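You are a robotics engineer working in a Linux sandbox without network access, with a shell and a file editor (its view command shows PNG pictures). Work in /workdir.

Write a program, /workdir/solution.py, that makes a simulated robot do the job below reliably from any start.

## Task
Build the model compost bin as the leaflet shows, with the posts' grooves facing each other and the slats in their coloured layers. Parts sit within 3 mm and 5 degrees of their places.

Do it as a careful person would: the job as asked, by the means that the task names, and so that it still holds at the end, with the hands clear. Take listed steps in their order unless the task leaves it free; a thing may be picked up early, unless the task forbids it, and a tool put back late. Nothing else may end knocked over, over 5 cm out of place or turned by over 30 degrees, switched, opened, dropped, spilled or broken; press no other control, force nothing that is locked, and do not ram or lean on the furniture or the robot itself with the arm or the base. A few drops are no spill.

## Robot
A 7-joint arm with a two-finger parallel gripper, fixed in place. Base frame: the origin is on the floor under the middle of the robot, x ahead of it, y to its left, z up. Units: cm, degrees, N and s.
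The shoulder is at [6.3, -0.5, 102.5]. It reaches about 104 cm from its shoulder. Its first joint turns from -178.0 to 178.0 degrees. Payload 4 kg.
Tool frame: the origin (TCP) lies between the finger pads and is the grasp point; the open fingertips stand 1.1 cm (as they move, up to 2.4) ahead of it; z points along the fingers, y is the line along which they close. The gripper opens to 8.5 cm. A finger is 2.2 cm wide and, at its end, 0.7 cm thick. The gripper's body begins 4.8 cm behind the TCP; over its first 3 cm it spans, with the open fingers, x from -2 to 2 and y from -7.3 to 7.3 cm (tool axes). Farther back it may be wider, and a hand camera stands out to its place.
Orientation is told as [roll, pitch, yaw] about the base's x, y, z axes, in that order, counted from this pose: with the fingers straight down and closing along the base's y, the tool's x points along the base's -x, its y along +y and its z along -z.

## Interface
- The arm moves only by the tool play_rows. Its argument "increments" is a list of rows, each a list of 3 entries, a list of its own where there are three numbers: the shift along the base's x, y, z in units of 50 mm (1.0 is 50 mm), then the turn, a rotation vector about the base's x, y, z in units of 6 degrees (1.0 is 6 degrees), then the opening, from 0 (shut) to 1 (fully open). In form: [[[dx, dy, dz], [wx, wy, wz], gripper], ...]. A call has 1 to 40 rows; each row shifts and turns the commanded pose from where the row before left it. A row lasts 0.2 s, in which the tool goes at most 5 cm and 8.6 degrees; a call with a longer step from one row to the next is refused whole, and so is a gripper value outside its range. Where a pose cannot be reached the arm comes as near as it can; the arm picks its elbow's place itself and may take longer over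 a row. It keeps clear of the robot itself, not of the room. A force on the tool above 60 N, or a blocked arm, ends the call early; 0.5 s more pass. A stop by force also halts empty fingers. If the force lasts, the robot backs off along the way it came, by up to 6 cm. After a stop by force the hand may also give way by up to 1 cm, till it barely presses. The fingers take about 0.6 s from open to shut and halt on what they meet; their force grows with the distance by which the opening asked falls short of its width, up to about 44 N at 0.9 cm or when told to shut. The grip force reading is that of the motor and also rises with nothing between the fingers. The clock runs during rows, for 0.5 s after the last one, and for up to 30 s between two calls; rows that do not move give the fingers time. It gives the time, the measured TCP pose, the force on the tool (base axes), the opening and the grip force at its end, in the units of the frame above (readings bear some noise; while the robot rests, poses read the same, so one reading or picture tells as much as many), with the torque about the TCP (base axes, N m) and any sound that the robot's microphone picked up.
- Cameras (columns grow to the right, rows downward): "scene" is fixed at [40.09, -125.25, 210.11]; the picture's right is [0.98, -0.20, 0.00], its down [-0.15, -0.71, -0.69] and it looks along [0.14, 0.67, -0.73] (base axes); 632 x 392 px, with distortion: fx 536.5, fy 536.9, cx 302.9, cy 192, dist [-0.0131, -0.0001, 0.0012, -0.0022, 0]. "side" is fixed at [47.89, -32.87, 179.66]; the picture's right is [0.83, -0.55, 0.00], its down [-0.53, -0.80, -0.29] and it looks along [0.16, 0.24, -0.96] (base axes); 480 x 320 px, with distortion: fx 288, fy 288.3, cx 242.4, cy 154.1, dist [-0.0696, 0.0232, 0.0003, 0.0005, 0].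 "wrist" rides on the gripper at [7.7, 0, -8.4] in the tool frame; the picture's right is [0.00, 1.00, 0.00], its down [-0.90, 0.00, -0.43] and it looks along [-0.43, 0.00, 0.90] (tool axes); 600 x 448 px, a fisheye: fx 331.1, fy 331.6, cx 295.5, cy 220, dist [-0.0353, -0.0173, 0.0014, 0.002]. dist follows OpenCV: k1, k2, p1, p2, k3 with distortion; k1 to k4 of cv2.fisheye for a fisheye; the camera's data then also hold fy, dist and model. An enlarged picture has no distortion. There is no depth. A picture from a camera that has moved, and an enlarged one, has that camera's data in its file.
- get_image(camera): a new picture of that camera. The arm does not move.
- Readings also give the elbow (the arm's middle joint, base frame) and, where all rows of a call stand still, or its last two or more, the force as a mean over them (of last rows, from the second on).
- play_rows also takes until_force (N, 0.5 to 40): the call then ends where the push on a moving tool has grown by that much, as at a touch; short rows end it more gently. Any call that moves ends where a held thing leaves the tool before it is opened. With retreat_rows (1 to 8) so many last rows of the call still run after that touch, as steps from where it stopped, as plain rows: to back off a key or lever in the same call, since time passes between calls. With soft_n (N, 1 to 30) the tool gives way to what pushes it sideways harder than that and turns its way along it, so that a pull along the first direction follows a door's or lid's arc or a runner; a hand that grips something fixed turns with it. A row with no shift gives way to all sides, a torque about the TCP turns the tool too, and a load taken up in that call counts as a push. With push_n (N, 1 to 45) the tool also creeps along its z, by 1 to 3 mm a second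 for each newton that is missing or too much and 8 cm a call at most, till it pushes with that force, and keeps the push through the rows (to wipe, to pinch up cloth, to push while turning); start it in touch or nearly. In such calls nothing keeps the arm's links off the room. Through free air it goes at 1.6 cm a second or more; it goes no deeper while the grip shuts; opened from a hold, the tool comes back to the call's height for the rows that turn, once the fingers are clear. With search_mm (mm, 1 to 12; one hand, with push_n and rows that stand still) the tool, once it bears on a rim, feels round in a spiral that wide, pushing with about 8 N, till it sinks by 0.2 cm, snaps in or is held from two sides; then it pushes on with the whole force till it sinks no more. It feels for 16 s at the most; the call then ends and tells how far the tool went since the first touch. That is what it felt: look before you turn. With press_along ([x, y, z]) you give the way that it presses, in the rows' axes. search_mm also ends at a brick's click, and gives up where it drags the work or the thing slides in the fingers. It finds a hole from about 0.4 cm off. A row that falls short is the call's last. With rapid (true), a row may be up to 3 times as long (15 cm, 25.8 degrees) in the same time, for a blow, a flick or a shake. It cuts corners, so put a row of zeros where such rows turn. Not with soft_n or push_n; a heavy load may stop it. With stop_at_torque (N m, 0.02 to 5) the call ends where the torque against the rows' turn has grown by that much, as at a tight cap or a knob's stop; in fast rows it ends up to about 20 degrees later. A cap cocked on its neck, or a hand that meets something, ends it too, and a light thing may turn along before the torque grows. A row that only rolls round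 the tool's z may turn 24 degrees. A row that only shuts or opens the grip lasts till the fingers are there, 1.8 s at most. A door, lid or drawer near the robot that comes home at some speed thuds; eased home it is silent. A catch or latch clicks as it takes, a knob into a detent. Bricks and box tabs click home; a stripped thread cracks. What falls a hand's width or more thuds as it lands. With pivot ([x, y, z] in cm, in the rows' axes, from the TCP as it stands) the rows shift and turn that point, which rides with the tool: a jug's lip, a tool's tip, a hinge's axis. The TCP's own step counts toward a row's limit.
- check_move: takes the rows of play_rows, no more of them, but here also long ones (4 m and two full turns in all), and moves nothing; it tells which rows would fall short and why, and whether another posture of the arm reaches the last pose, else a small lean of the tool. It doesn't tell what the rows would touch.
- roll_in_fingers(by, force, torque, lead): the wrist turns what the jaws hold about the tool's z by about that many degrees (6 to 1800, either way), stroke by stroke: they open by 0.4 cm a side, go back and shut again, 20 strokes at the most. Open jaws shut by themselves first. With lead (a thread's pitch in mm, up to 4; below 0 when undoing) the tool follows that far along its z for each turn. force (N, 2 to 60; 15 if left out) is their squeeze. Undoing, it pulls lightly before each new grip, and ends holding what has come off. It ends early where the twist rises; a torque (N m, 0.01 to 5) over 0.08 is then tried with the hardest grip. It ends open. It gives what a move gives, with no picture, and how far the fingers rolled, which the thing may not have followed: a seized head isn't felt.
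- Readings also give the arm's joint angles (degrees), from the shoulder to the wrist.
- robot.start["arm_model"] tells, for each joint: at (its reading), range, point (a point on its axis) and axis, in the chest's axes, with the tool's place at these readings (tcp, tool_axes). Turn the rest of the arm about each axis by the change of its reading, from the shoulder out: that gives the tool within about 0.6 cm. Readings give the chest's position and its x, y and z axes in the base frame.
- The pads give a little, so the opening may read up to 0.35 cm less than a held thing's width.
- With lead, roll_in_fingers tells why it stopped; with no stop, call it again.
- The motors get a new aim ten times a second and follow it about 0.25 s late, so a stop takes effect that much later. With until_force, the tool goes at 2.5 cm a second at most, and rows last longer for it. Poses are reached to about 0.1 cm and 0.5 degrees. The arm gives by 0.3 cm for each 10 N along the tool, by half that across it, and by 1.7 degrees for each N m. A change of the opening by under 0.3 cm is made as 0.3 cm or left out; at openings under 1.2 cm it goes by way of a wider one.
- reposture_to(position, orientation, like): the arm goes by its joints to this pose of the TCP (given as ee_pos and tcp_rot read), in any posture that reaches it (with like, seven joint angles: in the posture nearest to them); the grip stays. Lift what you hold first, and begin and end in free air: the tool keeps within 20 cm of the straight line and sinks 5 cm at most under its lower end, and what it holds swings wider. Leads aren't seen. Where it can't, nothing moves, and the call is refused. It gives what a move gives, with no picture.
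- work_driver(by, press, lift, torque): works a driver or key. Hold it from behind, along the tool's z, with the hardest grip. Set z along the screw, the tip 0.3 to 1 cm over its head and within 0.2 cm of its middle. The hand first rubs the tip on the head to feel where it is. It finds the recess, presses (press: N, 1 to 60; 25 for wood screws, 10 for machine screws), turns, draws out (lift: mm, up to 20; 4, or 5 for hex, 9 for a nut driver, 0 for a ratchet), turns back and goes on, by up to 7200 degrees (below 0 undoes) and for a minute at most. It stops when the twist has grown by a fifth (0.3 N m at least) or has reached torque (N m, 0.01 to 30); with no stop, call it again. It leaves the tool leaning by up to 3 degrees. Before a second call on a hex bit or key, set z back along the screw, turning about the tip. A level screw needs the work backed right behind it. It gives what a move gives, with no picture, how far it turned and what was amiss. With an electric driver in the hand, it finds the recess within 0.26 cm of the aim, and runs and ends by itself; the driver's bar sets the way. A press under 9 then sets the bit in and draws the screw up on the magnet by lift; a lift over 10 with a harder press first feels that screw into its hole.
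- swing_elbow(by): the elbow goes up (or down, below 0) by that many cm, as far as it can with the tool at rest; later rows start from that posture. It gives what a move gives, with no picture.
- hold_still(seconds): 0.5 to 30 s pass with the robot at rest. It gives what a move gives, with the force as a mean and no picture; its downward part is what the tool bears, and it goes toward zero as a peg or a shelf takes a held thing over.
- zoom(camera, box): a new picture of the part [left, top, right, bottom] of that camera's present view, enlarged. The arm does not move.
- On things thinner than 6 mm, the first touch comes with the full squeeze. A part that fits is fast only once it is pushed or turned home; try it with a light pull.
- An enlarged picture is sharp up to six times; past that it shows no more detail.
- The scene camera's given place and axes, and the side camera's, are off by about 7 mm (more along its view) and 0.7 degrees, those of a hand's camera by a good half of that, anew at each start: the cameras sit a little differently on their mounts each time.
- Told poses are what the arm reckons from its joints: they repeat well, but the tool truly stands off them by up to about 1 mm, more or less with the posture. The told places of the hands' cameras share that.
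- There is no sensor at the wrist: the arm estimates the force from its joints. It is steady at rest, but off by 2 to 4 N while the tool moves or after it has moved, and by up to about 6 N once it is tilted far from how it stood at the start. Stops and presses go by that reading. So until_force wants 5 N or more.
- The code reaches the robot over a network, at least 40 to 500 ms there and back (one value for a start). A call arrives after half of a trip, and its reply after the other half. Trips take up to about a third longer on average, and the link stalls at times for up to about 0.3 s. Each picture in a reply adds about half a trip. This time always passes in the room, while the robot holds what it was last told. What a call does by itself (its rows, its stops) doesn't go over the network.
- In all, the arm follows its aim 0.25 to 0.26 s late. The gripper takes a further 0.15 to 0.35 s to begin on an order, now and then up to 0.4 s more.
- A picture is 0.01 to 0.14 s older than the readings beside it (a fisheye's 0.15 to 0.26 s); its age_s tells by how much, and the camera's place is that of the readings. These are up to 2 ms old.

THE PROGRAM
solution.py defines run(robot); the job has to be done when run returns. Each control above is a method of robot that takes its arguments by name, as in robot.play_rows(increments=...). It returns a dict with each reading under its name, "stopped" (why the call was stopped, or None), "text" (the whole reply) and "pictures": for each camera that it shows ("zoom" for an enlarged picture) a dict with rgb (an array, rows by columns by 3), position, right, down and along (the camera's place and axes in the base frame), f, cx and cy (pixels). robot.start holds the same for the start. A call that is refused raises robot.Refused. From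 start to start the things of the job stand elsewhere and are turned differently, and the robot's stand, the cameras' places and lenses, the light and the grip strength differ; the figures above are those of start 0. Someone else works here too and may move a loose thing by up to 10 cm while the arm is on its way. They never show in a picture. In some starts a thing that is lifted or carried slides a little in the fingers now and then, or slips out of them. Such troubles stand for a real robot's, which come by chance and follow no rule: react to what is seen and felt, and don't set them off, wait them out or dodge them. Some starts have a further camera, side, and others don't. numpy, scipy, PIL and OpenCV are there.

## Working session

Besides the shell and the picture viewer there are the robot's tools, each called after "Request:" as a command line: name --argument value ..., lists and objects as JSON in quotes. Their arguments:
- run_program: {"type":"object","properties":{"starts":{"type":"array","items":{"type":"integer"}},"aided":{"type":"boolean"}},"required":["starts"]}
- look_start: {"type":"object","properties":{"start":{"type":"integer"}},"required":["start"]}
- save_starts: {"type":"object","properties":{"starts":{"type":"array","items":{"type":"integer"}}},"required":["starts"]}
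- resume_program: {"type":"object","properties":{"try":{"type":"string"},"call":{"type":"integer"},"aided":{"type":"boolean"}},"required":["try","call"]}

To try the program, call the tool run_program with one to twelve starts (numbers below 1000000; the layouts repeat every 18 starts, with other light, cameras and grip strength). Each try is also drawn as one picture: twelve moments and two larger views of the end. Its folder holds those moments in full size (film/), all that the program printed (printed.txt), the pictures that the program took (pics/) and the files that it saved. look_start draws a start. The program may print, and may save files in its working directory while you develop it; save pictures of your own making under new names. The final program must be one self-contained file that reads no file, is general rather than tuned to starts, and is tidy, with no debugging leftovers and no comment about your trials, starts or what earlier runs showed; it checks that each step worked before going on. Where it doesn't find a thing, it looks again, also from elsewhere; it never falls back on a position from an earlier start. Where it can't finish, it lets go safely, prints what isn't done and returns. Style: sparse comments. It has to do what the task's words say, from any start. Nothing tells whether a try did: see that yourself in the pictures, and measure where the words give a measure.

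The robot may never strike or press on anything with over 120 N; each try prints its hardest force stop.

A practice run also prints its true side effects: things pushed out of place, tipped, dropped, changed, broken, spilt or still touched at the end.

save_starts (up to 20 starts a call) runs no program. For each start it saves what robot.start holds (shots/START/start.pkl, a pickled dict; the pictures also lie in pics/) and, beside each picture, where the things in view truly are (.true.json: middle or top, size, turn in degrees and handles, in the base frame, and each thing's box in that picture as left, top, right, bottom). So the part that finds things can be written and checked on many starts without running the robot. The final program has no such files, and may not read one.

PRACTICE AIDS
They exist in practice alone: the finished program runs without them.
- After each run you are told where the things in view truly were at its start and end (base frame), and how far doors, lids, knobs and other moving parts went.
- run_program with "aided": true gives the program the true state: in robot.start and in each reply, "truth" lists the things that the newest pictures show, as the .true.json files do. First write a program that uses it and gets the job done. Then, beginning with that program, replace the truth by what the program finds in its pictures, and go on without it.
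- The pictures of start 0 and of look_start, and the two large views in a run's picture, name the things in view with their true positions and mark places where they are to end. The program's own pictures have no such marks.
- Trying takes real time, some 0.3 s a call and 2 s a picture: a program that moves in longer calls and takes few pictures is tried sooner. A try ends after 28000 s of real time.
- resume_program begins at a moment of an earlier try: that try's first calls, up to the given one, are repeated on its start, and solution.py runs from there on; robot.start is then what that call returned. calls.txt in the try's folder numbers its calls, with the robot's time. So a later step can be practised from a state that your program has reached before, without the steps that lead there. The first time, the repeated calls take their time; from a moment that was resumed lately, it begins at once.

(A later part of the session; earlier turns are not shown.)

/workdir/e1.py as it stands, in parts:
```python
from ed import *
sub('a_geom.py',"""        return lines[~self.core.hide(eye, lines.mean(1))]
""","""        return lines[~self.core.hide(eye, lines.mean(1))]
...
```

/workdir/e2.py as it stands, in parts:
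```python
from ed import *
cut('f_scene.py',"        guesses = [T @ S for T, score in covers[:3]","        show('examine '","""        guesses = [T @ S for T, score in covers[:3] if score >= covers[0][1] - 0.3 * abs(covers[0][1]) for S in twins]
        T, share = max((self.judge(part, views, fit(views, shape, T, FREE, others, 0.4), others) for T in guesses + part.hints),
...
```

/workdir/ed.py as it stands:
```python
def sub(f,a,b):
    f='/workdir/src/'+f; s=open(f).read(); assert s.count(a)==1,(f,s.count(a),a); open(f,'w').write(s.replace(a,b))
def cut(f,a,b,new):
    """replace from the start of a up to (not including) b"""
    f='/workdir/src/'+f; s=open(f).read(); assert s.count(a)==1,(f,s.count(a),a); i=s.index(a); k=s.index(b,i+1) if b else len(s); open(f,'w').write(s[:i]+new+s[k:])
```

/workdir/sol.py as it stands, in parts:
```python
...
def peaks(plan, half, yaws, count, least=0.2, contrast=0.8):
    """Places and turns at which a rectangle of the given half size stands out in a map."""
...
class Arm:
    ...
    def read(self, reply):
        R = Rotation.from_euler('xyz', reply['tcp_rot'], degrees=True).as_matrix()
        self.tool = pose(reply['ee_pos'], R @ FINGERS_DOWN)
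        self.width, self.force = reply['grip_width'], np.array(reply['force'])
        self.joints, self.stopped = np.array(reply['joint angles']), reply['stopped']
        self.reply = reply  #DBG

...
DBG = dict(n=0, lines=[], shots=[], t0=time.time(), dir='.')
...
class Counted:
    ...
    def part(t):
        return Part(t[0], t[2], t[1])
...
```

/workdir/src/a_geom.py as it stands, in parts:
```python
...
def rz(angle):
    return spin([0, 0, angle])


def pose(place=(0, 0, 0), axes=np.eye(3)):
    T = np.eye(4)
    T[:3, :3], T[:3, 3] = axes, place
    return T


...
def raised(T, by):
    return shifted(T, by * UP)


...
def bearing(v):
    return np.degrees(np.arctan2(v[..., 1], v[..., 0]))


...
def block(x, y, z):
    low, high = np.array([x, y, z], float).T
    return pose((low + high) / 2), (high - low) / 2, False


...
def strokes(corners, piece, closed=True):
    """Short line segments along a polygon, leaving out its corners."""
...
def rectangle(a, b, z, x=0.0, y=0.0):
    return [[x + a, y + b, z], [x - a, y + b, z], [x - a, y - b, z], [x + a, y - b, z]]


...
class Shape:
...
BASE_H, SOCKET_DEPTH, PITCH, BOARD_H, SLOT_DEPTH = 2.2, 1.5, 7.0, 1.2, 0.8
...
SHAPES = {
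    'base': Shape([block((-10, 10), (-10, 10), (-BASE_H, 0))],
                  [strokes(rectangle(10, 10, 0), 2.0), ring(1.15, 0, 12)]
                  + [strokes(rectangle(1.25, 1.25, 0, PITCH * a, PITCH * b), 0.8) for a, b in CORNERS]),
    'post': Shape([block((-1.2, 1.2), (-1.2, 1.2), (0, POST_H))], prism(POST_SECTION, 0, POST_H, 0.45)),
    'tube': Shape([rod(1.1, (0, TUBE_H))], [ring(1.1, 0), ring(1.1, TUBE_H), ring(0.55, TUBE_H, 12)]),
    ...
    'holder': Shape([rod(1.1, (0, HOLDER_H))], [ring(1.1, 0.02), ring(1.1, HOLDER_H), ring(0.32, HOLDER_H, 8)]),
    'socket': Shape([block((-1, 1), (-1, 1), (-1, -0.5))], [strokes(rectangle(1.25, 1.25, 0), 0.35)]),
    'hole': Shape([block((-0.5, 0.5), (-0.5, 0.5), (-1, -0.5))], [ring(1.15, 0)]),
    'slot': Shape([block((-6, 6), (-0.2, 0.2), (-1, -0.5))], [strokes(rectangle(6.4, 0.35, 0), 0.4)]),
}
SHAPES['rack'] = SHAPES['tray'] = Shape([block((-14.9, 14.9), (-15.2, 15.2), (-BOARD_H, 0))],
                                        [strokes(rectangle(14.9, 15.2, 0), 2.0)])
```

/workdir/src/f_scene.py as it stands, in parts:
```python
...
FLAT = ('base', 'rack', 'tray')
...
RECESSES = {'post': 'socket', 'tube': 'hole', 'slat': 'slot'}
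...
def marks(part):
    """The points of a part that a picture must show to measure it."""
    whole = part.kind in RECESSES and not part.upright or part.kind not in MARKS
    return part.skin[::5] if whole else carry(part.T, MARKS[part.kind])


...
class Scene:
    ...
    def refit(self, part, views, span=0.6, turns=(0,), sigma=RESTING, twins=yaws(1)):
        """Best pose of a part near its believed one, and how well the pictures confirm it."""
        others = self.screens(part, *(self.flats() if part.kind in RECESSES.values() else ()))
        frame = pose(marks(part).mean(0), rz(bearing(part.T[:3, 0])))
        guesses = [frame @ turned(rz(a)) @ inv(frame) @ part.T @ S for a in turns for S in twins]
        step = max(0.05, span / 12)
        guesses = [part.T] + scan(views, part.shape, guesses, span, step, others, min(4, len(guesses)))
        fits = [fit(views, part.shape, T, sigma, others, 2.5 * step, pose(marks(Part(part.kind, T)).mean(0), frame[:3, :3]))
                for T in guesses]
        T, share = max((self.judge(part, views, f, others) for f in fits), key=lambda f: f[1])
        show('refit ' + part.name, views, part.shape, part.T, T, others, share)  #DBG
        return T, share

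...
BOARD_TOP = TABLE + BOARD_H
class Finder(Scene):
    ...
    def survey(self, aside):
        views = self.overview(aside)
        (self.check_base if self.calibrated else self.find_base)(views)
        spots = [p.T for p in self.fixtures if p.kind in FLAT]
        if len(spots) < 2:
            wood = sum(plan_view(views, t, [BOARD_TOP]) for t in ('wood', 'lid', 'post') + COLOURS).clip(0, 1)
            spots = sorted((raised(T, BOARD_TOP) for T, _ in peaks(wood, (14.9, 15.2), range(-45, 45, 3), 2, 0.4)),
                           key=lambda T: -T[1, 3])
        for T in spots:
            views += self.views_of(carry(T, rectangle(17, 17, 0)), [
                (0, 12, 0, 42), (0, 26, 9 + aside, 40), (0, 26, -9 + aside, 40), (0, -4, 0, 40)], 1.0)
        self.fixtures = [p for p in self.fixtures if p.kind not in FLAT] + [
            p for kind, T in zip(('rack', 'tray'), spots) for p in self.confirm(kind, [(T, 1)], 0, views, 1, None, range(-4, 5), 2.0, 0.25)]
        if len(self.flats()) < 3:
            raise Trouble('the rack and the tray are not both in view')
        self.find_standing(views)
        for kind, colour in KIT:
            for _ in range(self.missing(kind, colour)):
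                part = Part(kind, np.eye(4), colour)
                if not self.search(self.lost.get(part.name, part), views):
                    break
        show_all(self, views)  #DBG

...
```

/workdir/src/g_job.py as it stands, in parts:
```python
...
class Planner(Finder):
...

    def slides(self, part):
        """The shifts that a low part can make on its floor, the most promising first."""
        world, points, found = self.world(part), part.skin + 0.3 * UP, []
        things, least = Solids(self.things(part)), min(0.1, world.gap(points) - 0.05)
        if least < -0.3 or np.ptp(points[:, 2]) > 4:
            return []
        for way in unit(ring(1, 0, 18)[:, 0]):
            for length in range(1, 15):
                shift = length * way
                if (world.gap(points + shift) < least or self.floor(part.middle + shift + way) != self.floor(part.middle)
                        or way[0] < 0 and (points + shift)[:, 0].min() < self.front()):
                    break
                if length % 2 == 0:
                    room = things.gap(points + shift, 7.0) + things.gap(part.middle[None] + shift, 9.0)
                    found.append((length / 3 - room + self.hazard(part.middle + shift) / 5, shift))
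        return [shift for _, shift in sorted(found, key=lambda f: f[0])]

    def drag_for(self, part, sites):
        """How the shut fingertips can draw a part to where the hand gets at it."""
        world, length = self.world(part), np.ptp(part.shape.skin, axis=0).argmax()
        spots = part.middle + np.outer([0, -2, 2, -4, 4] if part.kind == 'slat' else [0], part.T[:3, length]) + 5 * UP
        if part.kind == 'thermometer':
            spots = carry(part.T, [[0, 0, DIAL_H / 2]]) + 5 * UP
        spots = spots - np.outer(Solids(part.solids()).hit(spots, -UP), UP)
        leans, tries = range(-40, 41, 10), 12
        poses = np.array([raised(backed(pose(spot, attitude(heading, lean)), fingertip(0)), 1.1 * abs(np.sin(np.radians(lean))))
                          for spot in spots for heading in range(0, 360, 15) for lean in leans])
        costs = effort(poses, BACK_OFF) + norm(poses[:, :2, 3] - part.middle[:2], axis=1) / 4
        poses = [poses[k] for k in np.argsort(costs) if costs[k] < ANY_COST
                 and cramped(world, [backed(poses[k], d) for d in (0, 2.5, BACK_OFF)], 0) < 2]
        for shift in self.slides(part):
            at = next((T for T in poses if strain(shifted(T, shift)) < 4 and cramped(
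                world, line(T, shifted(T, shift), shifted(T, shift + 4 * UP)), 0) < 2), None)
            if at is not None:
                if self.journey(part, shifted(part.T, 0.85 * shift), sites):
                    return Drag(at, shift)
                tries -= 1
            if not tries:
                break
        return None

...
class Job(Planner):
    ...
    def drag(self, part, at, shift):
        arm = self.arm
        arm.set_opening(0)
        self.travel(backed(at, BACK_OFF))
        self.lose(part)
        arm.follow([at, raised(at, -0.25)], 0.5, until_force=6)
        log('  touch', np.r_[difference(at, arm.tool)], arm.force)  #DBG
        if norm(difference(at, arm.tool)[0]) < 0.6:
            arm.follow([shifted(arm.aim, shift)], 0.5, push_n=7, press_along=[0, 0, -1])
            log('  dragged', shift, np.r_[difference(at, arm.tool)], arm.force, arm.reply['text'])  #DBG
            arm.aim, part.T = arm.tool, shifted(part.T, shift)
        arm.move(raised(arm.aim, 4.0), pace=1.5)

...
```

```bash
cd /workdir && cat > e3.py <<'EOF'
from ed import *
sub('a_geom.py',"[strokes(rectangle(1.25, 1.25, 0), 0.35)]","[strokes(rectangle(1.27, 1.27, 0), 0.35)]")
sub('a_geom.py',"[strokes(rectangle(6.4, 0.35, 0), 0.4)]","[strokes(rectangle(6.46, 0.38, 0), 0.4)]")
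cut('a_geom.py',"SHAPES['rack'] = SHAPES['tray']",None,"""SHAPES['rack'] = SHAPES['tray'] = Shape([block((-15, 15), (-15.2, 15.2), (-BOARD_H, 0))], [strokes(rectangle(15, 15.2, 0), 2.0)])
""")
sub('f_scene.py',"(14.9, 15.2), range(-45, 45, 3)","(15, 15.2), range(-45, 45, 3)")
sub('f_scene.py',"""            spots = sorted((raised(T, BOARD_TOP) for T, _ in peaks(wood, (15, 15.2), range(-45, 45, 3), 2, 0.4)),
                           key=lambda T: -T[1, 3])""","""            found = peaks(wood, (15, 15.2), range(-45, 45, 3), 2, 0.4)
            spots = sorted((raised(T, self.base.T[2, 3] - BASE_H + BOARD_H) for T, _ in found), key=lambda T: -T[1, 3])""")
sub('f_scene.py',"""        frame = pose(marks(part).mean(0), rz(bearing(part.T[:3, 0])))
""","""        frame = pose(marks(part).mean(0), rz(bearing(part.T[:3, 0])))
        if part.kind in FLAT or part.kind in RECESSES.values():
            sigma = sigma * [1, 1, 0, 0, 0, 1]
""")
s=open('src/g_job.py').read().replace('def slides(self','def free_shifts(self').replace('self.slides(part)','self.free_shifts(part)').replace(", arm.force, arm.reply['text'])  #DBG",", arm.force)  #DBG")
open('src/g_job.py','w').write(s)
EOF
python e3.py && python build.py && timeout 300 python t3.py 017_start8 2>&1 | grep "==" | cut -c1-130 | tail -8
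```

```text
2174 lines
== ('slat', 2, 1) green slat [47.96 36.46 76.04] z0 cost 1.4 leans 5 5 w 0.6 [ 2.62 -0.    4.11] t 0 real 26 call 0
== ('slat', 3, 2) yellow slat [67.99 36.33 76.07] z0 cost 0.4 leans 5 5 w 0.6 [-0.12  0.    4.11] t 0 real 26 call 0
== ('slat', 1, 2) yellow slat [63.02 36.4  76.  ] z0 cost 0.3 leans 0 0 w 0.6 [0.   0.   4.12] t 0 real 26 call 0
== ('slat', 2, 2) yellow slat [42.93 36.49 76.01] z0 cost 0.3 leans 0 0 w 0.6 [0.   0.   4.12] t 0 real 26 call 0
== ('slat', 0, 2) yellow slat [52.88 20.76 76.  ] z0 cost 0.3 leans 0 0 w 0.6 [0.   0.   4.12] t 0 real 27 call 0
== ('lid',) lid [ 59.38 -34.07  76.85] z0 cost 0.1 leans 0 0 w 4.4 [0.   0.   3.33] t 0 real 27 call 0
== rest z76 [ 54.92 -39.34] thermometer [ 61.06 -20.81  76.5 ] z76 cost 16.9 leans 6 6 w 0.4 [-2.09  0.   -3.21] t 0 real 29 call 
== ('thermometer',) thermometer [ 57.1  -38.08  76.53] z76 cost 4.5 leans 64 -12 w 3.6 [-0.27  0.    2.26] t 0 real 29 call 0
```

```bash
cd /workdir && ls runs | tail -5 && wc -l src/*.py solution.py && cat build.py
```

```text
017_start4
017_start5
017_start7
017_start8
018_start8
   287 src/a_geom.py
   190 src/b_vision.py
   158 src/c_detect.py
   162 src/d_arm.py
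   223 src/e_plan.py
   507 src/f_scene.py
   463 src/g_job.py
   184 src/z_dbg.py
  2174 solution.py
  4348 total
import glob,sys,re
dev='--final' not in sys.argv
txt=''.join(open(f).read() for f in sorted(glob.glob('/workdir/src/[a-y]_*.py')))
if dev:
    import os
    txt+=''.join(open(f).read() for f in sorted(glob.glob('/workdir/src/z_*.py')))
    open('/workdir/sol.py','w').write(txt)
    if '--drops' in sys.argv:
        txt=txt.replace('DROPS = {}','DROPS = dict(%s)'%sys.argv[sys.argv.index('--drops')+1])
    if '--resume' in sys.argv:
        import pickle,base64
        run,call=sys.argv[sys.argv.index('--resume')+1:][:2]
        st=pickle.load(open(f'/workdir/runs/{run}/dbg.pkl','rb'))['states']
        k=max(c for c in st if c<=int(call)); print('state of call',k,'built',len(st[k]['built']))
        txt=txt.replace('RESUME = None','RESUME = %r'%base64.b64encode(pickle.dumps((st[k],'--stale' in sys.argv))))
else:
    txt=''.join(l for l in txt.splitlines(True) if '#DBG' not in l)
    txt=txt.replace('        reason = job.build()\n        job.finish()','    reason = job.build()\n    job.finish()')
if '--lib' not in sys.argv: open('/workdir/solution.py','w').write(txt)
print(len(txt.splitlines()),'lines')
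```

Request:
run_program --starts '[1,2,6,9,12,14,15,16,17]' --aided true

```text
start 1: the program ran to its end; ended at 1359 s after 613 calls; force stops 0; side effects: none; picture: runs/019_start1/film.png
truly, at the start (base frame, cm): compost bin base middle [63.2, -10.7, 75.1], turned -90.0 degrees; brown slat middle [68.5, 11.0, 76.0], turned -90.0 degrees; brown slat middle [73.5, 11.0, 76.0], turned -90.0 degrees; brown slat middle [48.5, 11.0, 76.0], turned -90.0 degrees; brown slat middle [53.5, 11.0, 76.0], turned -90.0 degrees; green slat middle [53.5, 26.7, 76.0], turned -90.0 degrees; green slat middle [58.5, 26.7, 76.0], turned -90.0 degrees; green slat middle [63.5, 26.7, 76.0], turned -90.0 degrees; green slat middle [63.5, 11.0, 76.0], turned -90.0 degrees; yellow slat middle [48.5, 26.7, 76.0], turned -90.0 degrees; yellow slat middle [73.5, 26.7, 76.0], turned -90.0 degrees; yellow slat middle [58.5, 11.0, 76.0], turned -90.0 degrees; yellow slat middle [68.5, 26.7, 76.0], turned -90.0 degrees; grooved post middle [48.8, -26.4, 79.9], turned -6.0 degrees; grooved post middle [48.1, -33.2, 79.9], turned -96.0 degrees; grooved post middle [47.3, -39.9, 79.9], turned 174.0 degrees
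truly, at the end (base frame, cm): compost bin base middle [63.2, -10.7, 75.1], turned -90.0 degrees; brown slat middle [70.3, -10.7, 77.8], turned 90.0 degrees; brown slat middle [56.3, -10.8, 77.8], turned -90.0 degrees; brown slat middle [63.3, -3.8, 77.8], turned 0.0 degrees; brown slat middle [63.3, -17.8, 77.8], turned 0.0 degrees; green slat middle [63.3, -17.7, 81.0], turned 1.0 degrees; green slat middle [70.3, -10.7, 81.0], turned 90.0 degrees; green slat middle [56.3, -10.8, 81.0], turned -90.0 degrees; green slat middle [63.3, -3.8, 81.0], turned 0.0 degrees; yellow slat middle [63.2, -3.8, 84.2], turned 0.0 degrees; yellow slat middle [63.3, -17.7, 84.2], turned -180.0 degrees; yellow slat middle [70.3, -10.7, 84.2], turned -90.0 degrees; yellow slat middle [56.3, -10.8, 84.2], turned 90.0 degrees; grooved post middle [70.3, -17.7, 80.3], turned 90.0 degrees; grooved post middle [70.2, -3.7, 80.3], turned -180.0 degrees; grooved post middle [56.3, -17.8, 80.3], turned 0.0 degrees
built 19 real 1911 s waiting 1790 sim 1359.2 pics 123

start 2: the program ran to its end; ended at 1168 s after 584 calls; force stops 0; side effects: none; picture: runs/019_start2/film.png
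truly, at the start (base frame, cm): compost bin base middle [58.7, -4.3, 75.1], turned -89.0 degrees; brown slat middle [68.5, 16.0, 76.0], turned -90.0 degrees; brown slat middle [73.5, 16.0, 76.0], turned -90.0 degrees; brown slat middle [48.5, 16.0, 76.0], turned -90.0 degrees; brown slat middle [53.5, 16.0, 76.0], turned -90.0 degrees; green slat middle [53.5, 31.7, 76.0], turned -90.0 degrees; green slat middle [58.5, 31.7, 76.0], turned -90.0 degrees; green slat middle [63.5, 31.7, 76.0], turned -90.0 degrees; green slat middle [63.5, 16.0, 76.0], turned -90.0 degrees; yellow slat middle [48.5, 31.7, 76.0], turned -90.0 degrees; yellow slat middle [73.5, 31.7, 76.0], turned -90.0 degrees; yellow slat middle [58.5, 16.0, 76.0], turned -90.0 degrees; yellow slat middle [68.5, 31.7, 76.0], turned -90.0 degrees; grooved post middle [45.7, -22.7, 79.9], turned 0.0 degrees; grooved post middle [45.7, -29.5, 79.9], turned -90.0 degrees; grooved post middle [45.7, -36.3, 79.9], turned 180.0 degrees
truly, at the end (base frame, cm): compost bin base middle [58.7, -4.4, 75.1], turned -89.0 degrees; brown slat middle [51.8, -4.5, 77.8], turned -90.0 degrees; brown slat middle [65.8, -4.3, 77.8], turned 91.0 degrees; brown slat middle [58.7, 2.6, 77.8], turned -179.0 degrees; brown slat middle [58.9, -11.4, 77.8], turned 1.0 degrees; green slat middle [58.7, 2.6, 81.0], turned 1.0 degrees; green slat middle [65.8, -4.3, 81.0], turned 91.0 degrees; green slat middle [51.8, -4.5, 81.0], turned -90.0 degrees; green slat middle [58.9, -11.4, 81.0], turned -179.0 degrees; yellow slat middle [58.8, -11.4, 84.2], turned -180.0 degrees; yellow slat middle [51.8, -4.5, 84.2], turned 90.0 degrees; yellow slat middle [65.8, -4.2, 84.2], turned 91.0 degrees; yellow slat middle [58.7,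 2.6, 84.2], turned -179.0 degrees; grooved post middle [65.7, 2.7, 80.3], turned -179.0 degrees; grooved post middle [65.8, -11.3, 80.3], turned 91.0 degrees; grooved post middle [51.8, -11.5, 80.3], turned 0.0 degrees
built 19 real 1633 s waiting 1505 sim 1168.3 pics 118

start 6: the program ran to its end; ended at 4495 s after 1980 calls; force stops 0; side effects: compost slat yellow4 on the floor; picture: runs/019_start6/film.png
truly, at the start (base frame, cm): compost bin base middle [49.1, -5.3, 75.1], turned -175.0 degrees; brown slat middle [63.5, 16.0, 76.0], turned -90.0 degrees; brown slat middle [68.5, 16.0, 76.0], turned -90.0 degrees; brown slat middle [43.5, 16.0, 76.0], turned -90.0 degrees; brown slat middle [48.5, 16.0, 76.0], turned -90.0 degrees; green slat middle [48.5, 31.7, 76.0], turned -90.0 degrees; green slat middle [53.5, 31.7, 76.0], turned -90.0 degrees; green slat middle [58.5, 31.7, 76.0], turned -90.0 degrees; green slat middle [58.5, 16.0, 76.0], turned -90.0 degrees; yellow slat middle [43.5, 31.7, 76.0], turned -90.0 degrees; yellow slat middle [68.5, 31.7, 76.0], turned -90.0 degrees; yellow slat middle [53.5, 16.0, 76.0], turned -90.0 degrees; yellow slat middle [63.5, 31.7, 76.0], turned -90.0 degrees; grooved post middle [44.2, -22.0, 79.9], turned 1.0 degrees; grooved post middle [44.3, -28.8, 79.9], turned -89.0 degrees; grooved post middle [44.4, -35.6, 79.9], turned -179.0 degrees
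truly, at the end (base frame, cm): compost bin base middle [49.1, -5.3, 75.1], turned -175.0 degrees; brown slat middle [42.2, -6.0, 77.8], turned 95.0 degrees; brown slat middle [56.6, -4.7, 77.8], turned -89.0 degrees; brown slat middle [49.8, -12.3, 77.8], turned -175.0 degrees; brown slat middle [48.4, 1.7, 77.8], turned -175.0 degrees; green slat middle [49.8, -12.3, 81.0], turned 5.0 degrees; green slat middle [56.6, -4.7, 81.0], turned -89.0 degrees; green slat middle [42.1, -6.0, 81.0], turned 95.0 degrees; green slat middle [48.5, 1.6, 81.0], turned -176.0 degrees; yellow slat middle [49.0, 3.3, 78.4], turned -5.0 degrees; yellow slat middle [56.5, -4.7, 84.2], turned -89.0 degrees; yellow slat middle [49.8, -12.3, 84.2], turned -175.0 degrees; yellow slat middle [27.8, 5.0, 0.3], turned -44.0 degrees; grooved post middle [41.5, 1.0, 80.3], turned 6.0 degrees; grooved post middle [56.8, -11.7, 80.3], turned 95.0 degrees; grooved post middle [42.7, -13.0, 80.4], turned 5.0 degrees
trouble: a part slipped out of the fingers
trouble: a part slipped out of the fingers
trouble: a part slipped out of the fingers
trouble: a part slipped out of the fingers
trouble: cannot see how the green slat is held
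trouble: a part slipped out of the fingers
trouble: the lid does not go in
trouble: the lid does not go in
trouble: the lid is not where it was
trouble: the lid is not where it was
trouble: the lid is not where it was
trouble: the lid does not go in
trouble: the lid does not go in
trouble: the lid does not go in
trouble: the lid is not where it was
trouble: the base is not in view
trouble: the base is not in view
trouble: the base is not in view
trouble: the base is not in view
trouble: the base is not in view
built 17 real 5267 s waiting 4899 sim 4494.7 pics 427
Not done (the base is not in view): lid, thermometer

start 9: the program ran to its end; ended at 1281 s after 620 calls; force stops 0; side effects: none; picture: runs/019_start9/film.png
truly, at the start (base frame, cm): compost bin base middle [55.2, -9.7, 75.1], turned -97.0 degrees; brown slat middle [63.5, 11.0, 76.0], turned -90.0 degrees; brown slat middle [68.5, 11.0, 76.0], turned -90.0 degrees; brown slat middle [43.5, 11.0, 76.0], turned -90.0 degrees; brown slat middle [48.5, 11.0, 76.0], turned -90.0 degrees; green slat middle [48.5, 26.7, 76.0], turned -90.0 degrees; green slat middle [53.5, 26.7, 76.0], turned -90.0 degrees; green slat middle [58.5, 26.7, 76.0], turned -90.0 degrees; green slat middle [58.5, 11.0, 76.0], turned -90.0 degrees; yellow slat middle [43.5, 26.7, 76.0], turned -90.0 degrees; yellow slat middle [68.5, 26.7, 76.0], turned -90.0 degrees; yellow slat middle [53.5, 11.0, 76.0], turned -90.0 degrees; yellow slat middle [63.5, 26.7, 76.0], turned -90.0 degrees; grooved post middle [43.0, -26.6, 79.9], turned -2.0 degrees; grooved post middle [42.8, -33.4, 79.9], turned -92.0 degrees; grooved post middle [42.6, -40.2, 79.9], turned 178.0 degrees
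truly, at the end (base frame, cm): compost bin base middle [55.2, -9.7, 75.1], turned -97.0 degrees; brown slat middle [62.2, -10.5, 77.8], turned -97.0 degrees; brown slat middle [48.2, -8.9, 77.8], turned -97.0 degrees; brown slat middle [55.9, -2.8, 77.8], turned -7.0 degrees; brown slat middle [54.4, -16.6, 77.8], turned 174.0 degrees; green slat middle [56.0, -2.8, 81.0], turned -7.0 degrees; green slat middle [62.2, -10.5, 81.0], turned -97.0 degrees; green slat middle [48.2, -8.9, 81.0], turned -96.0 degrees; green slat middle [54.4, -16.6, 81.0], turned 174.0 degrees; yellow slat middle [55.9, -2.8, 84.2], turned 173.0 degrees; yellow slat middle [62.1, -10.5, 84.2], turned -97.0 degrees; yellow slat middle [48.2, -8.9, 84.2], turned 83.0 degrees; yellow slat middle [54.4, -16.6, 84.2], turned -6.0 degrees; grooved post middle [49.0, -1.9, 80.3], turned -97.0 degrees; grooved post middle [62.9, -3.5, 80.3], turned 173.0 degrees; grooved post middle [47.4, -15.8, 80.3], turned -6.0 degrees
built 19 real 1859 s waiting 1705 sim 1281.1 pics 126

start 12: the program ran to its end; ended at 1217 s after 600 calls; force stops 0; side effects: none; picture: runs/019_start12/film.png
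truly, at the start (base frame, cm): compost bin base middle [63.1, -16.5, 75.1], turned -87.0 degrees; brown slat middle [68.3, 5.2, 76.0], turned -93.0 degrees; brown slat middle [73.3, 5.0, 76.0], turned -93.0 degrees; brown slat middle [48.3, 6.2, 76.0], turned -93.0 degrees; brown slat middle [53.3, 6.0, 76.0], turned -93.0 degrees; green slat middle [54.1, 21.6, 76.0], turned -93.0 degrees; green slat middle [59.1, 21.4, 76.0], turned -93.0 degrees; green slat middle [64.1, 21.1, 76.0], turned -93.0 degrees; green slat middle [63.3, 5.5, 76.0], turned -93.0 degrees; yellow slat middle [49.1, 21.9, 76.0], turned -93.0 degrees; yellow slat middle [74.0, 20.6, 76.0], turned -93.0 degrees; yellow slat middle [58.3, 5.7, 76.0], turned -93.0 degrees; yellow slat middle [69.0, 20.9, 76.0], turned -93.0 degrees; grooved post middle [48.5, -32.9, 79.9], turned -1.0 degrees; grooved post middle [48.4, -39.7, 79.9], turned -91.0 degrees; grooved post middle [48.3, -46.5, 79.9], turned 179.0 degrees
truly, at the end (base frame, cm): compost bin base middle [63.1, -16.5, 75.1], turned -87.0 degrees; brown slat middle [56.1, -16.9, 77.8], turned -86.0 degrees; brown slat middle [70.1, -16.0, 77.8], turned -86.0 degrees; brown slat middle [62.6, -9.5, 77.8], turned -177.0 degrees; brown slat middle [63.5, -23.4, 77.8], turned 3.0 degrees; green slat middle [63.5, -23.4, 81.0], turned 3.0 degrees; green slat middle [70.1, -16.0, 81.0], turned 94.0 degrees; green slat middle [56.1, -16.9, 81.0], turned 94.0 degrees; green slat middle [62.7, -9.5, 81.0], turned 3.0 degrees; yellow slat middle [70.1, -16.1, 84.2], turned -86.0 degrees; yellow slat middle [62.6, -9.6, 84.2], turned -177.0 degrees; yellow slat middle [63.5, -23.5, 84.2], turned -177.0 degrees; yellow slat middle [56.1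, -16.9, 84.2], turned -87.0 degrees; grooved post middle [69.6, -9.1, 80.3], turned -177.0 degrees; grooved post middle [55.7, -9.9, 80.3], turned -87.0 degrees; grooved post middle [56.5, -23.9, 80.3], turned 4.0 degrees
built 19 real 1796 s waiting 1650 sim 1216.9 pics 123

start 14: the program ran to its end; ended at 1277 s after 614 calls; force stops 0; side effects: none; picture: runs/019_start14/film.png
truly, at the start (base frame, cm): compost bin base middle [65.0, -20.6, 75.1], turned -86.0 degrees; brown slat middle [73.5, 1.0, 76.0], turned -90.0 degrees; brown slat middle [78.5, 1.0, 76.0], turned -90.0 degrees; brown slat middle [53.5, 1.0, 76.0], turned -90.0 degrees; brown slat middle [58.5, 1.0, 76.0], turned -90.0 degrees; green slat middle [58.5, 16.7, 76.0], turned -90.0 degrees; green slat middle [63.5, 16.7, 76.0], turned -90.0 degrees; green slat middle [68.5, 16.7, 76.0], turned -90.0 degrees; green slat middle [68.5, 1.0, 76.0], turned -90.0 degrees; yellow slat middle [53.5, 16.7, 76.0], turned -90.0 degrees; yellow slat middle [78.5, 16.7, 76.0], turned -90.0 degrees; yellow slat middle [63.5, 1.0, 76.0], turned -90.0 degrees; yellow slat middle [73.5, 16.7, 76.0], turned -90.0 degrees; grooved post middle [52.7, -36.8, 79.9], turned 0.0 degrees; grooved post middle [52.6, -43.6, 79.9], turned -90.0 degrees; grooved post middle [52.6, -50.4, 79.9], turned 180.0 degrees
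truly, at the end (base frame, cm): compost bin base middle [65.0, -20.6, 75.1], turned -86.0 degrees; brown slat middle [65.5, -27.6, 77.8], turned -176.0 degrees; brown slat middle [58.0, -21.1, 77.8], turned 95.0 degrees; brown slat middle [72.0, -20.1, 77.8], turned 94.0 degrees; brown slat middle [64.4, -13.7, 77.8], turned 4.0 degrees; green slat middle [65.5, -27.6, 81.0], turned -176.0 degrees; green slat middle [71.9, -20.1, 81.0], turned 94.0 degrees; green slat middle [58.0, -21.1, 81.0], turned -85.0 degrees; green slat middle [64.4, -13.7, 81.0], turned -176.0 degrees; yellow slat middle [72.0, -20.1, 84.2], turned 94.0 degrees; yellow slat middle [65.5, -27.6, 84.2], turned -176.0 degrees; yellow slat middle [64.4, -13.7, 84.2], turned 4.0 degrees; yellow slat middle [58.0, -21.1, 84.2], turned 95.0 degrees; grooved post middle [57.4, -14.2, 80.3], turned -86.0 degrees; grooved post middle [58.5, -28.1, 80.3], turned 5.0 degrees; grooved post middle [71.5, -13.1, 80.3], turned -176.0 degrees
built 19 real 1769 s waiting 1630 sim 1277.0 pics 119

start 15: the program ran to its end; ended at 1612 s after 793 calls; force stops 0; side effects: none; picture: runs/019_start15/film.png
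truly, at the start (base frame, cm): compost bin base middle [54.4, -14.2, 75.1], turned -90.0 degrees; brown slat middle [63.5, 5.9, 76.0], turned -90.0 degrees; brown slat middle [68.5, 5.9, 76.0], turned -90.0 degrees; brown slat middle [43.5, 5.9, 76.0], turned -90.0 degrees; brown slat middle [48.5, 5.9, 76.0], turned -90.0 degrees; green slat middle [48.5, 21.6, 76.0], turned -90.0 degrees; green slat middle [53.5, 21.6, 76.0], turned -90.0 degrees; green slat middle [58.5, 21.6, 76.0], turned -90.0 degrees; green slat middle [58.5, 5.9, 76.0], turned -90.0 degrees; yellow slat middle [43.5, 21.6, 76.0], turned -90.0 degrees; yellow slat middle [68.5, 21.6, 76.0], turned -90.0 degrees; yellow slat middle [53.5, 5.9, 76.0], turned -90.0 degrees; yellow slat middle [63.5, 21.6, 76.0], turned -90.0 degrees; grooved post middle [43.3, -33.1, 79.9], turned -1.0 degrees; grooved post middle [43.2, -39.9, 79.9], turned -91.0 degrees; grooved post middle [43.0, -46.7, 79.9], turned 179.0 degrees
truly, at the end (base frame, cm): compost bin base middle [54.4, -14.2, 75.1], turned -90.0 degrees; brown slat middle [47.4, -14.3, 77.8], turned 90.0 degrees; brown slat middle [61.4, -14.3, 77.8], turned 90.0 degrees; brown slat middle [54.3, -7.3, 77.8], turned -180.0 degrees; brown slat middle [54.4, -21.3, 77.8], turned 0.0 degrees; green slat middle [54.3, -7.3, 81.0], turned 0.0 degrees; green slat middle [54.4, -21.2, 81.0], turned -180.0 degrees; green slat middle [47.4, -14.3, 81.0], turned 90.0 degrees; green slat middle [61.4, -14.3, 81.0], turned -90.0 degrees; yellow slat middle [54.3, -7.3, 84.2], turned -180.0 degrees; yellow slat middle [61.4, -14.2, 84.2], turned 90.0 degrees; yellow slat middle [54.5, -21.2, 84.2], turned 0.0 degrees; yellow slat middle [47.3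, -14.3, 84.2], turned 90.0 degrees; grooved post middle [61.4, -21.3, 80.3], turned 90.0 degrees; grooved post middle [47.4, -21.3, 80.3], turned 0.0 degrees; grooved post middle [47.3, -7.3, 80.3], turned -90.0 degrees
trouble: the brown slat does not go in
built 19 real 2338 s waiting 2167 sim 1612.0 pics 170

start 16: the program ran to its end; ended at 1982 s after 926 calls; force stops 0; side effects: none; picture: runs/019_start16/film.png
truly, at the start (base frame, cm): compost bin base middle [54.5, -19.9, 75.1], turned -98.0 degrees; brown slat middle [63.5, 1.0, 76.0], turned -90.0 degrees; brown slat middle [68.5, 1.0, 76.0], turned -90.0 degrees; brown slat middle [43.5, 1.0, 76.0], turned -90.0 degrees; brown slat middle [48.5, 1.0, 76.0], turned -90.0 degrees; green slat middle [48.5, 16.7, 76.0], turned -90.0 degrees; green slat middle [53.5, 16.7, 76.0], turned -90.0 degrees; green slat middle [58.5, 16.7, 76.0], turned -90.0 degrees; green slat middle [58.5, 1.0, 76.0], turned -90.0 degrees; yellow slat middle [43.5, 16.7, 76.0], turned -90.0 degrees; yellow slat middle [68.5, 16.7, 76.0], turned -90.0 degrees; yellow slat middle [53.5, 1.0, 76.0], turned -90.0 degrees; yellow slat middle [63.5, 16.7, 76.0], turned -90.0 degrees; grooved post middle [43.3, -37.7, 79.9], turned 2.0 degrees; grooved post middle [43.5, -44.5, 79.9], turned -88.0 degrees; grooved post middle [43.7, -51.3, 79.9], turned -178.0 degrees
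truly, at the end (base frame, cm): compost bin base middle [54.5, -19.9, 75.1], turned -98.0 degrees; brown slat middle [63.5, 1.0, 76.0], turned -90.0 degrees; brown slat middle [49.2, -39.9, 75.5], turned -150.0 degrees; brown slat middle [43.5, 1.0, 76.0], turned -90.0 degrees; brown slat middle [48.5, 1.0, 76.0], turned -90.0 degrees; green slat middle [48.5, 16.7, 76.0], turned -90.0 degrees; green slat middle [53.5, 16.7, 76.0], turned -90.0 degrees; green slat middle [58.5, 16.7, 76.0], turned -90.0 degrees; green slat middle [58.5, 1.0, 76.0], turned -90.0 degrees; yellow slat middle [43.5, 16.7, 76.0], turned -90.0 degrees; yellow slat middle [68.5, 16.7, 76.0], turned -90.0 degrees; yellow slat middle [53.5, 1.0, 76.0], turned -90.0 degrees; yellow slat middle [63.5, 16.7, 76.0], turned -90.0 degrees; grooved post middle [62.5, -14.0, 80.3], turned 172.0 degrees; grooved post middle [60.5, -27.8, 80.3], turned 83.0 degrees; grooved post middle [48.6, -12.0, 80.3], turned -98.0 degrees
trouble: a part slipped out of the fingers
trouble: the brown slat is not where it was
trouble: a part slipped out of the fingers
trouble: a part slipped out of the fingers
built 5 real 2271 s waiting 2005 sim 1981.9 pics 200
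Not done (a part slipped out of the fingers): brown slat, brown slat, brown slat, brown slat, green slat, green slat, green slat, green slat, yellow slat, yellow slat, yellow slat, yellow slat, lid, thermometer

start 17: the program ran to its end; ended at 1674 s after 738 calls; force stops 0; side effects: none; picture: runs/019_start17/film.png
truly, at the start (base frame, cm): compost bin base middle [64.0, -4.0, 75.1], turned -94.0 degrees; brown slat middle [73.5, 16.0, 76.0], turned -90.0 degrees; brown slat middle [78.5, 16.0, 76.0], turned -90.0 degrees; brown slat middle [53.5, 16.0, 76.0], turned -90.0 degrees; brown slat middle [58.5, 16.0, 76.0], turned -90.0 degrees; green slat middle [58.5, 31.7, 76.0], turned -90.0 degrees; green slat middle [63.5, 31.7, 76.0], turned -90.0 degrees; green slat middle [68.5, 31.7, 76.0], turned -90.0 degrees; green slat middle [68.5, 16.0, 76.0], turned -90.0 degrees; yellow slat middle [53.5, 31.7, 76.0], turned -90.0 degrees; yellow slat middle [78.5, 31.7, 76.0], turned -90.0 degrees; yellow slat middle [63.5, 16.0, 76.0], turned -90.0 degrees; yellow slat middle [73.5, 31.7, 76.0], turned -90.0 degrees; grooved post middle [54.5, -22.3, 79.9], turned -2.0 degrees; grooved post middle [54.2, -29.1, 79.9], turned -92.0 degrees; grooved post middle [54.0, -35.9, 79.9], turned 178.0 degrees
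truly, at the end (base frame, cm): compost bin base middle [64.0, -4.0, 75.1], turned -94.0 degrees; brown slat middle [71.1, -4.5, 77.8], turned -94.0 degrees; brown slat middle [57.1, -3.5, 77.8], turned -94.0 degrees; brown slat middle [64.6, 2.9, 77.8], turned 176.0 degrees; brown slat middle [63.6, -11.0, 77.8], turned -4.0 degrees; green slat middle [63.6, -10.9, 81.0], turned -4.0 degrees; green slat middle [71.1, -4.5, 81.0], turned -94.0 degrees; green slat middle [57.1, -3.5, 81.0], turned -94.0 degrees; green slat middle [64.5, 2.9, 81.0], turned -4.0 degrees; yellow slat middle [64.5, 3.0, 84.2], turned -4.0 degrees; yellow slat middle [57.0, -3.5, 84.2], turned 86.0 degrees; yellow slat middle [71.1, -4.5, 84.2], turned 86.0 degrees; yellow slat middle [63.5, -10.9, 84.2], turned 176.0 degrees; grooved post middle [71.5, 2.5, 80.3], turned 176.0 degrees; grooved post middle [57.5, 3.5, 80.3], turned -94.0 degrees; grooved post middle [70.6, -11.5, 80.3], turned 86.0 degrees
trouble: the post is not where it was
trouble: a part slipped out of the fingers
built 19 real 2126 s waiting 1985 sim 1673.5 pics 158
```

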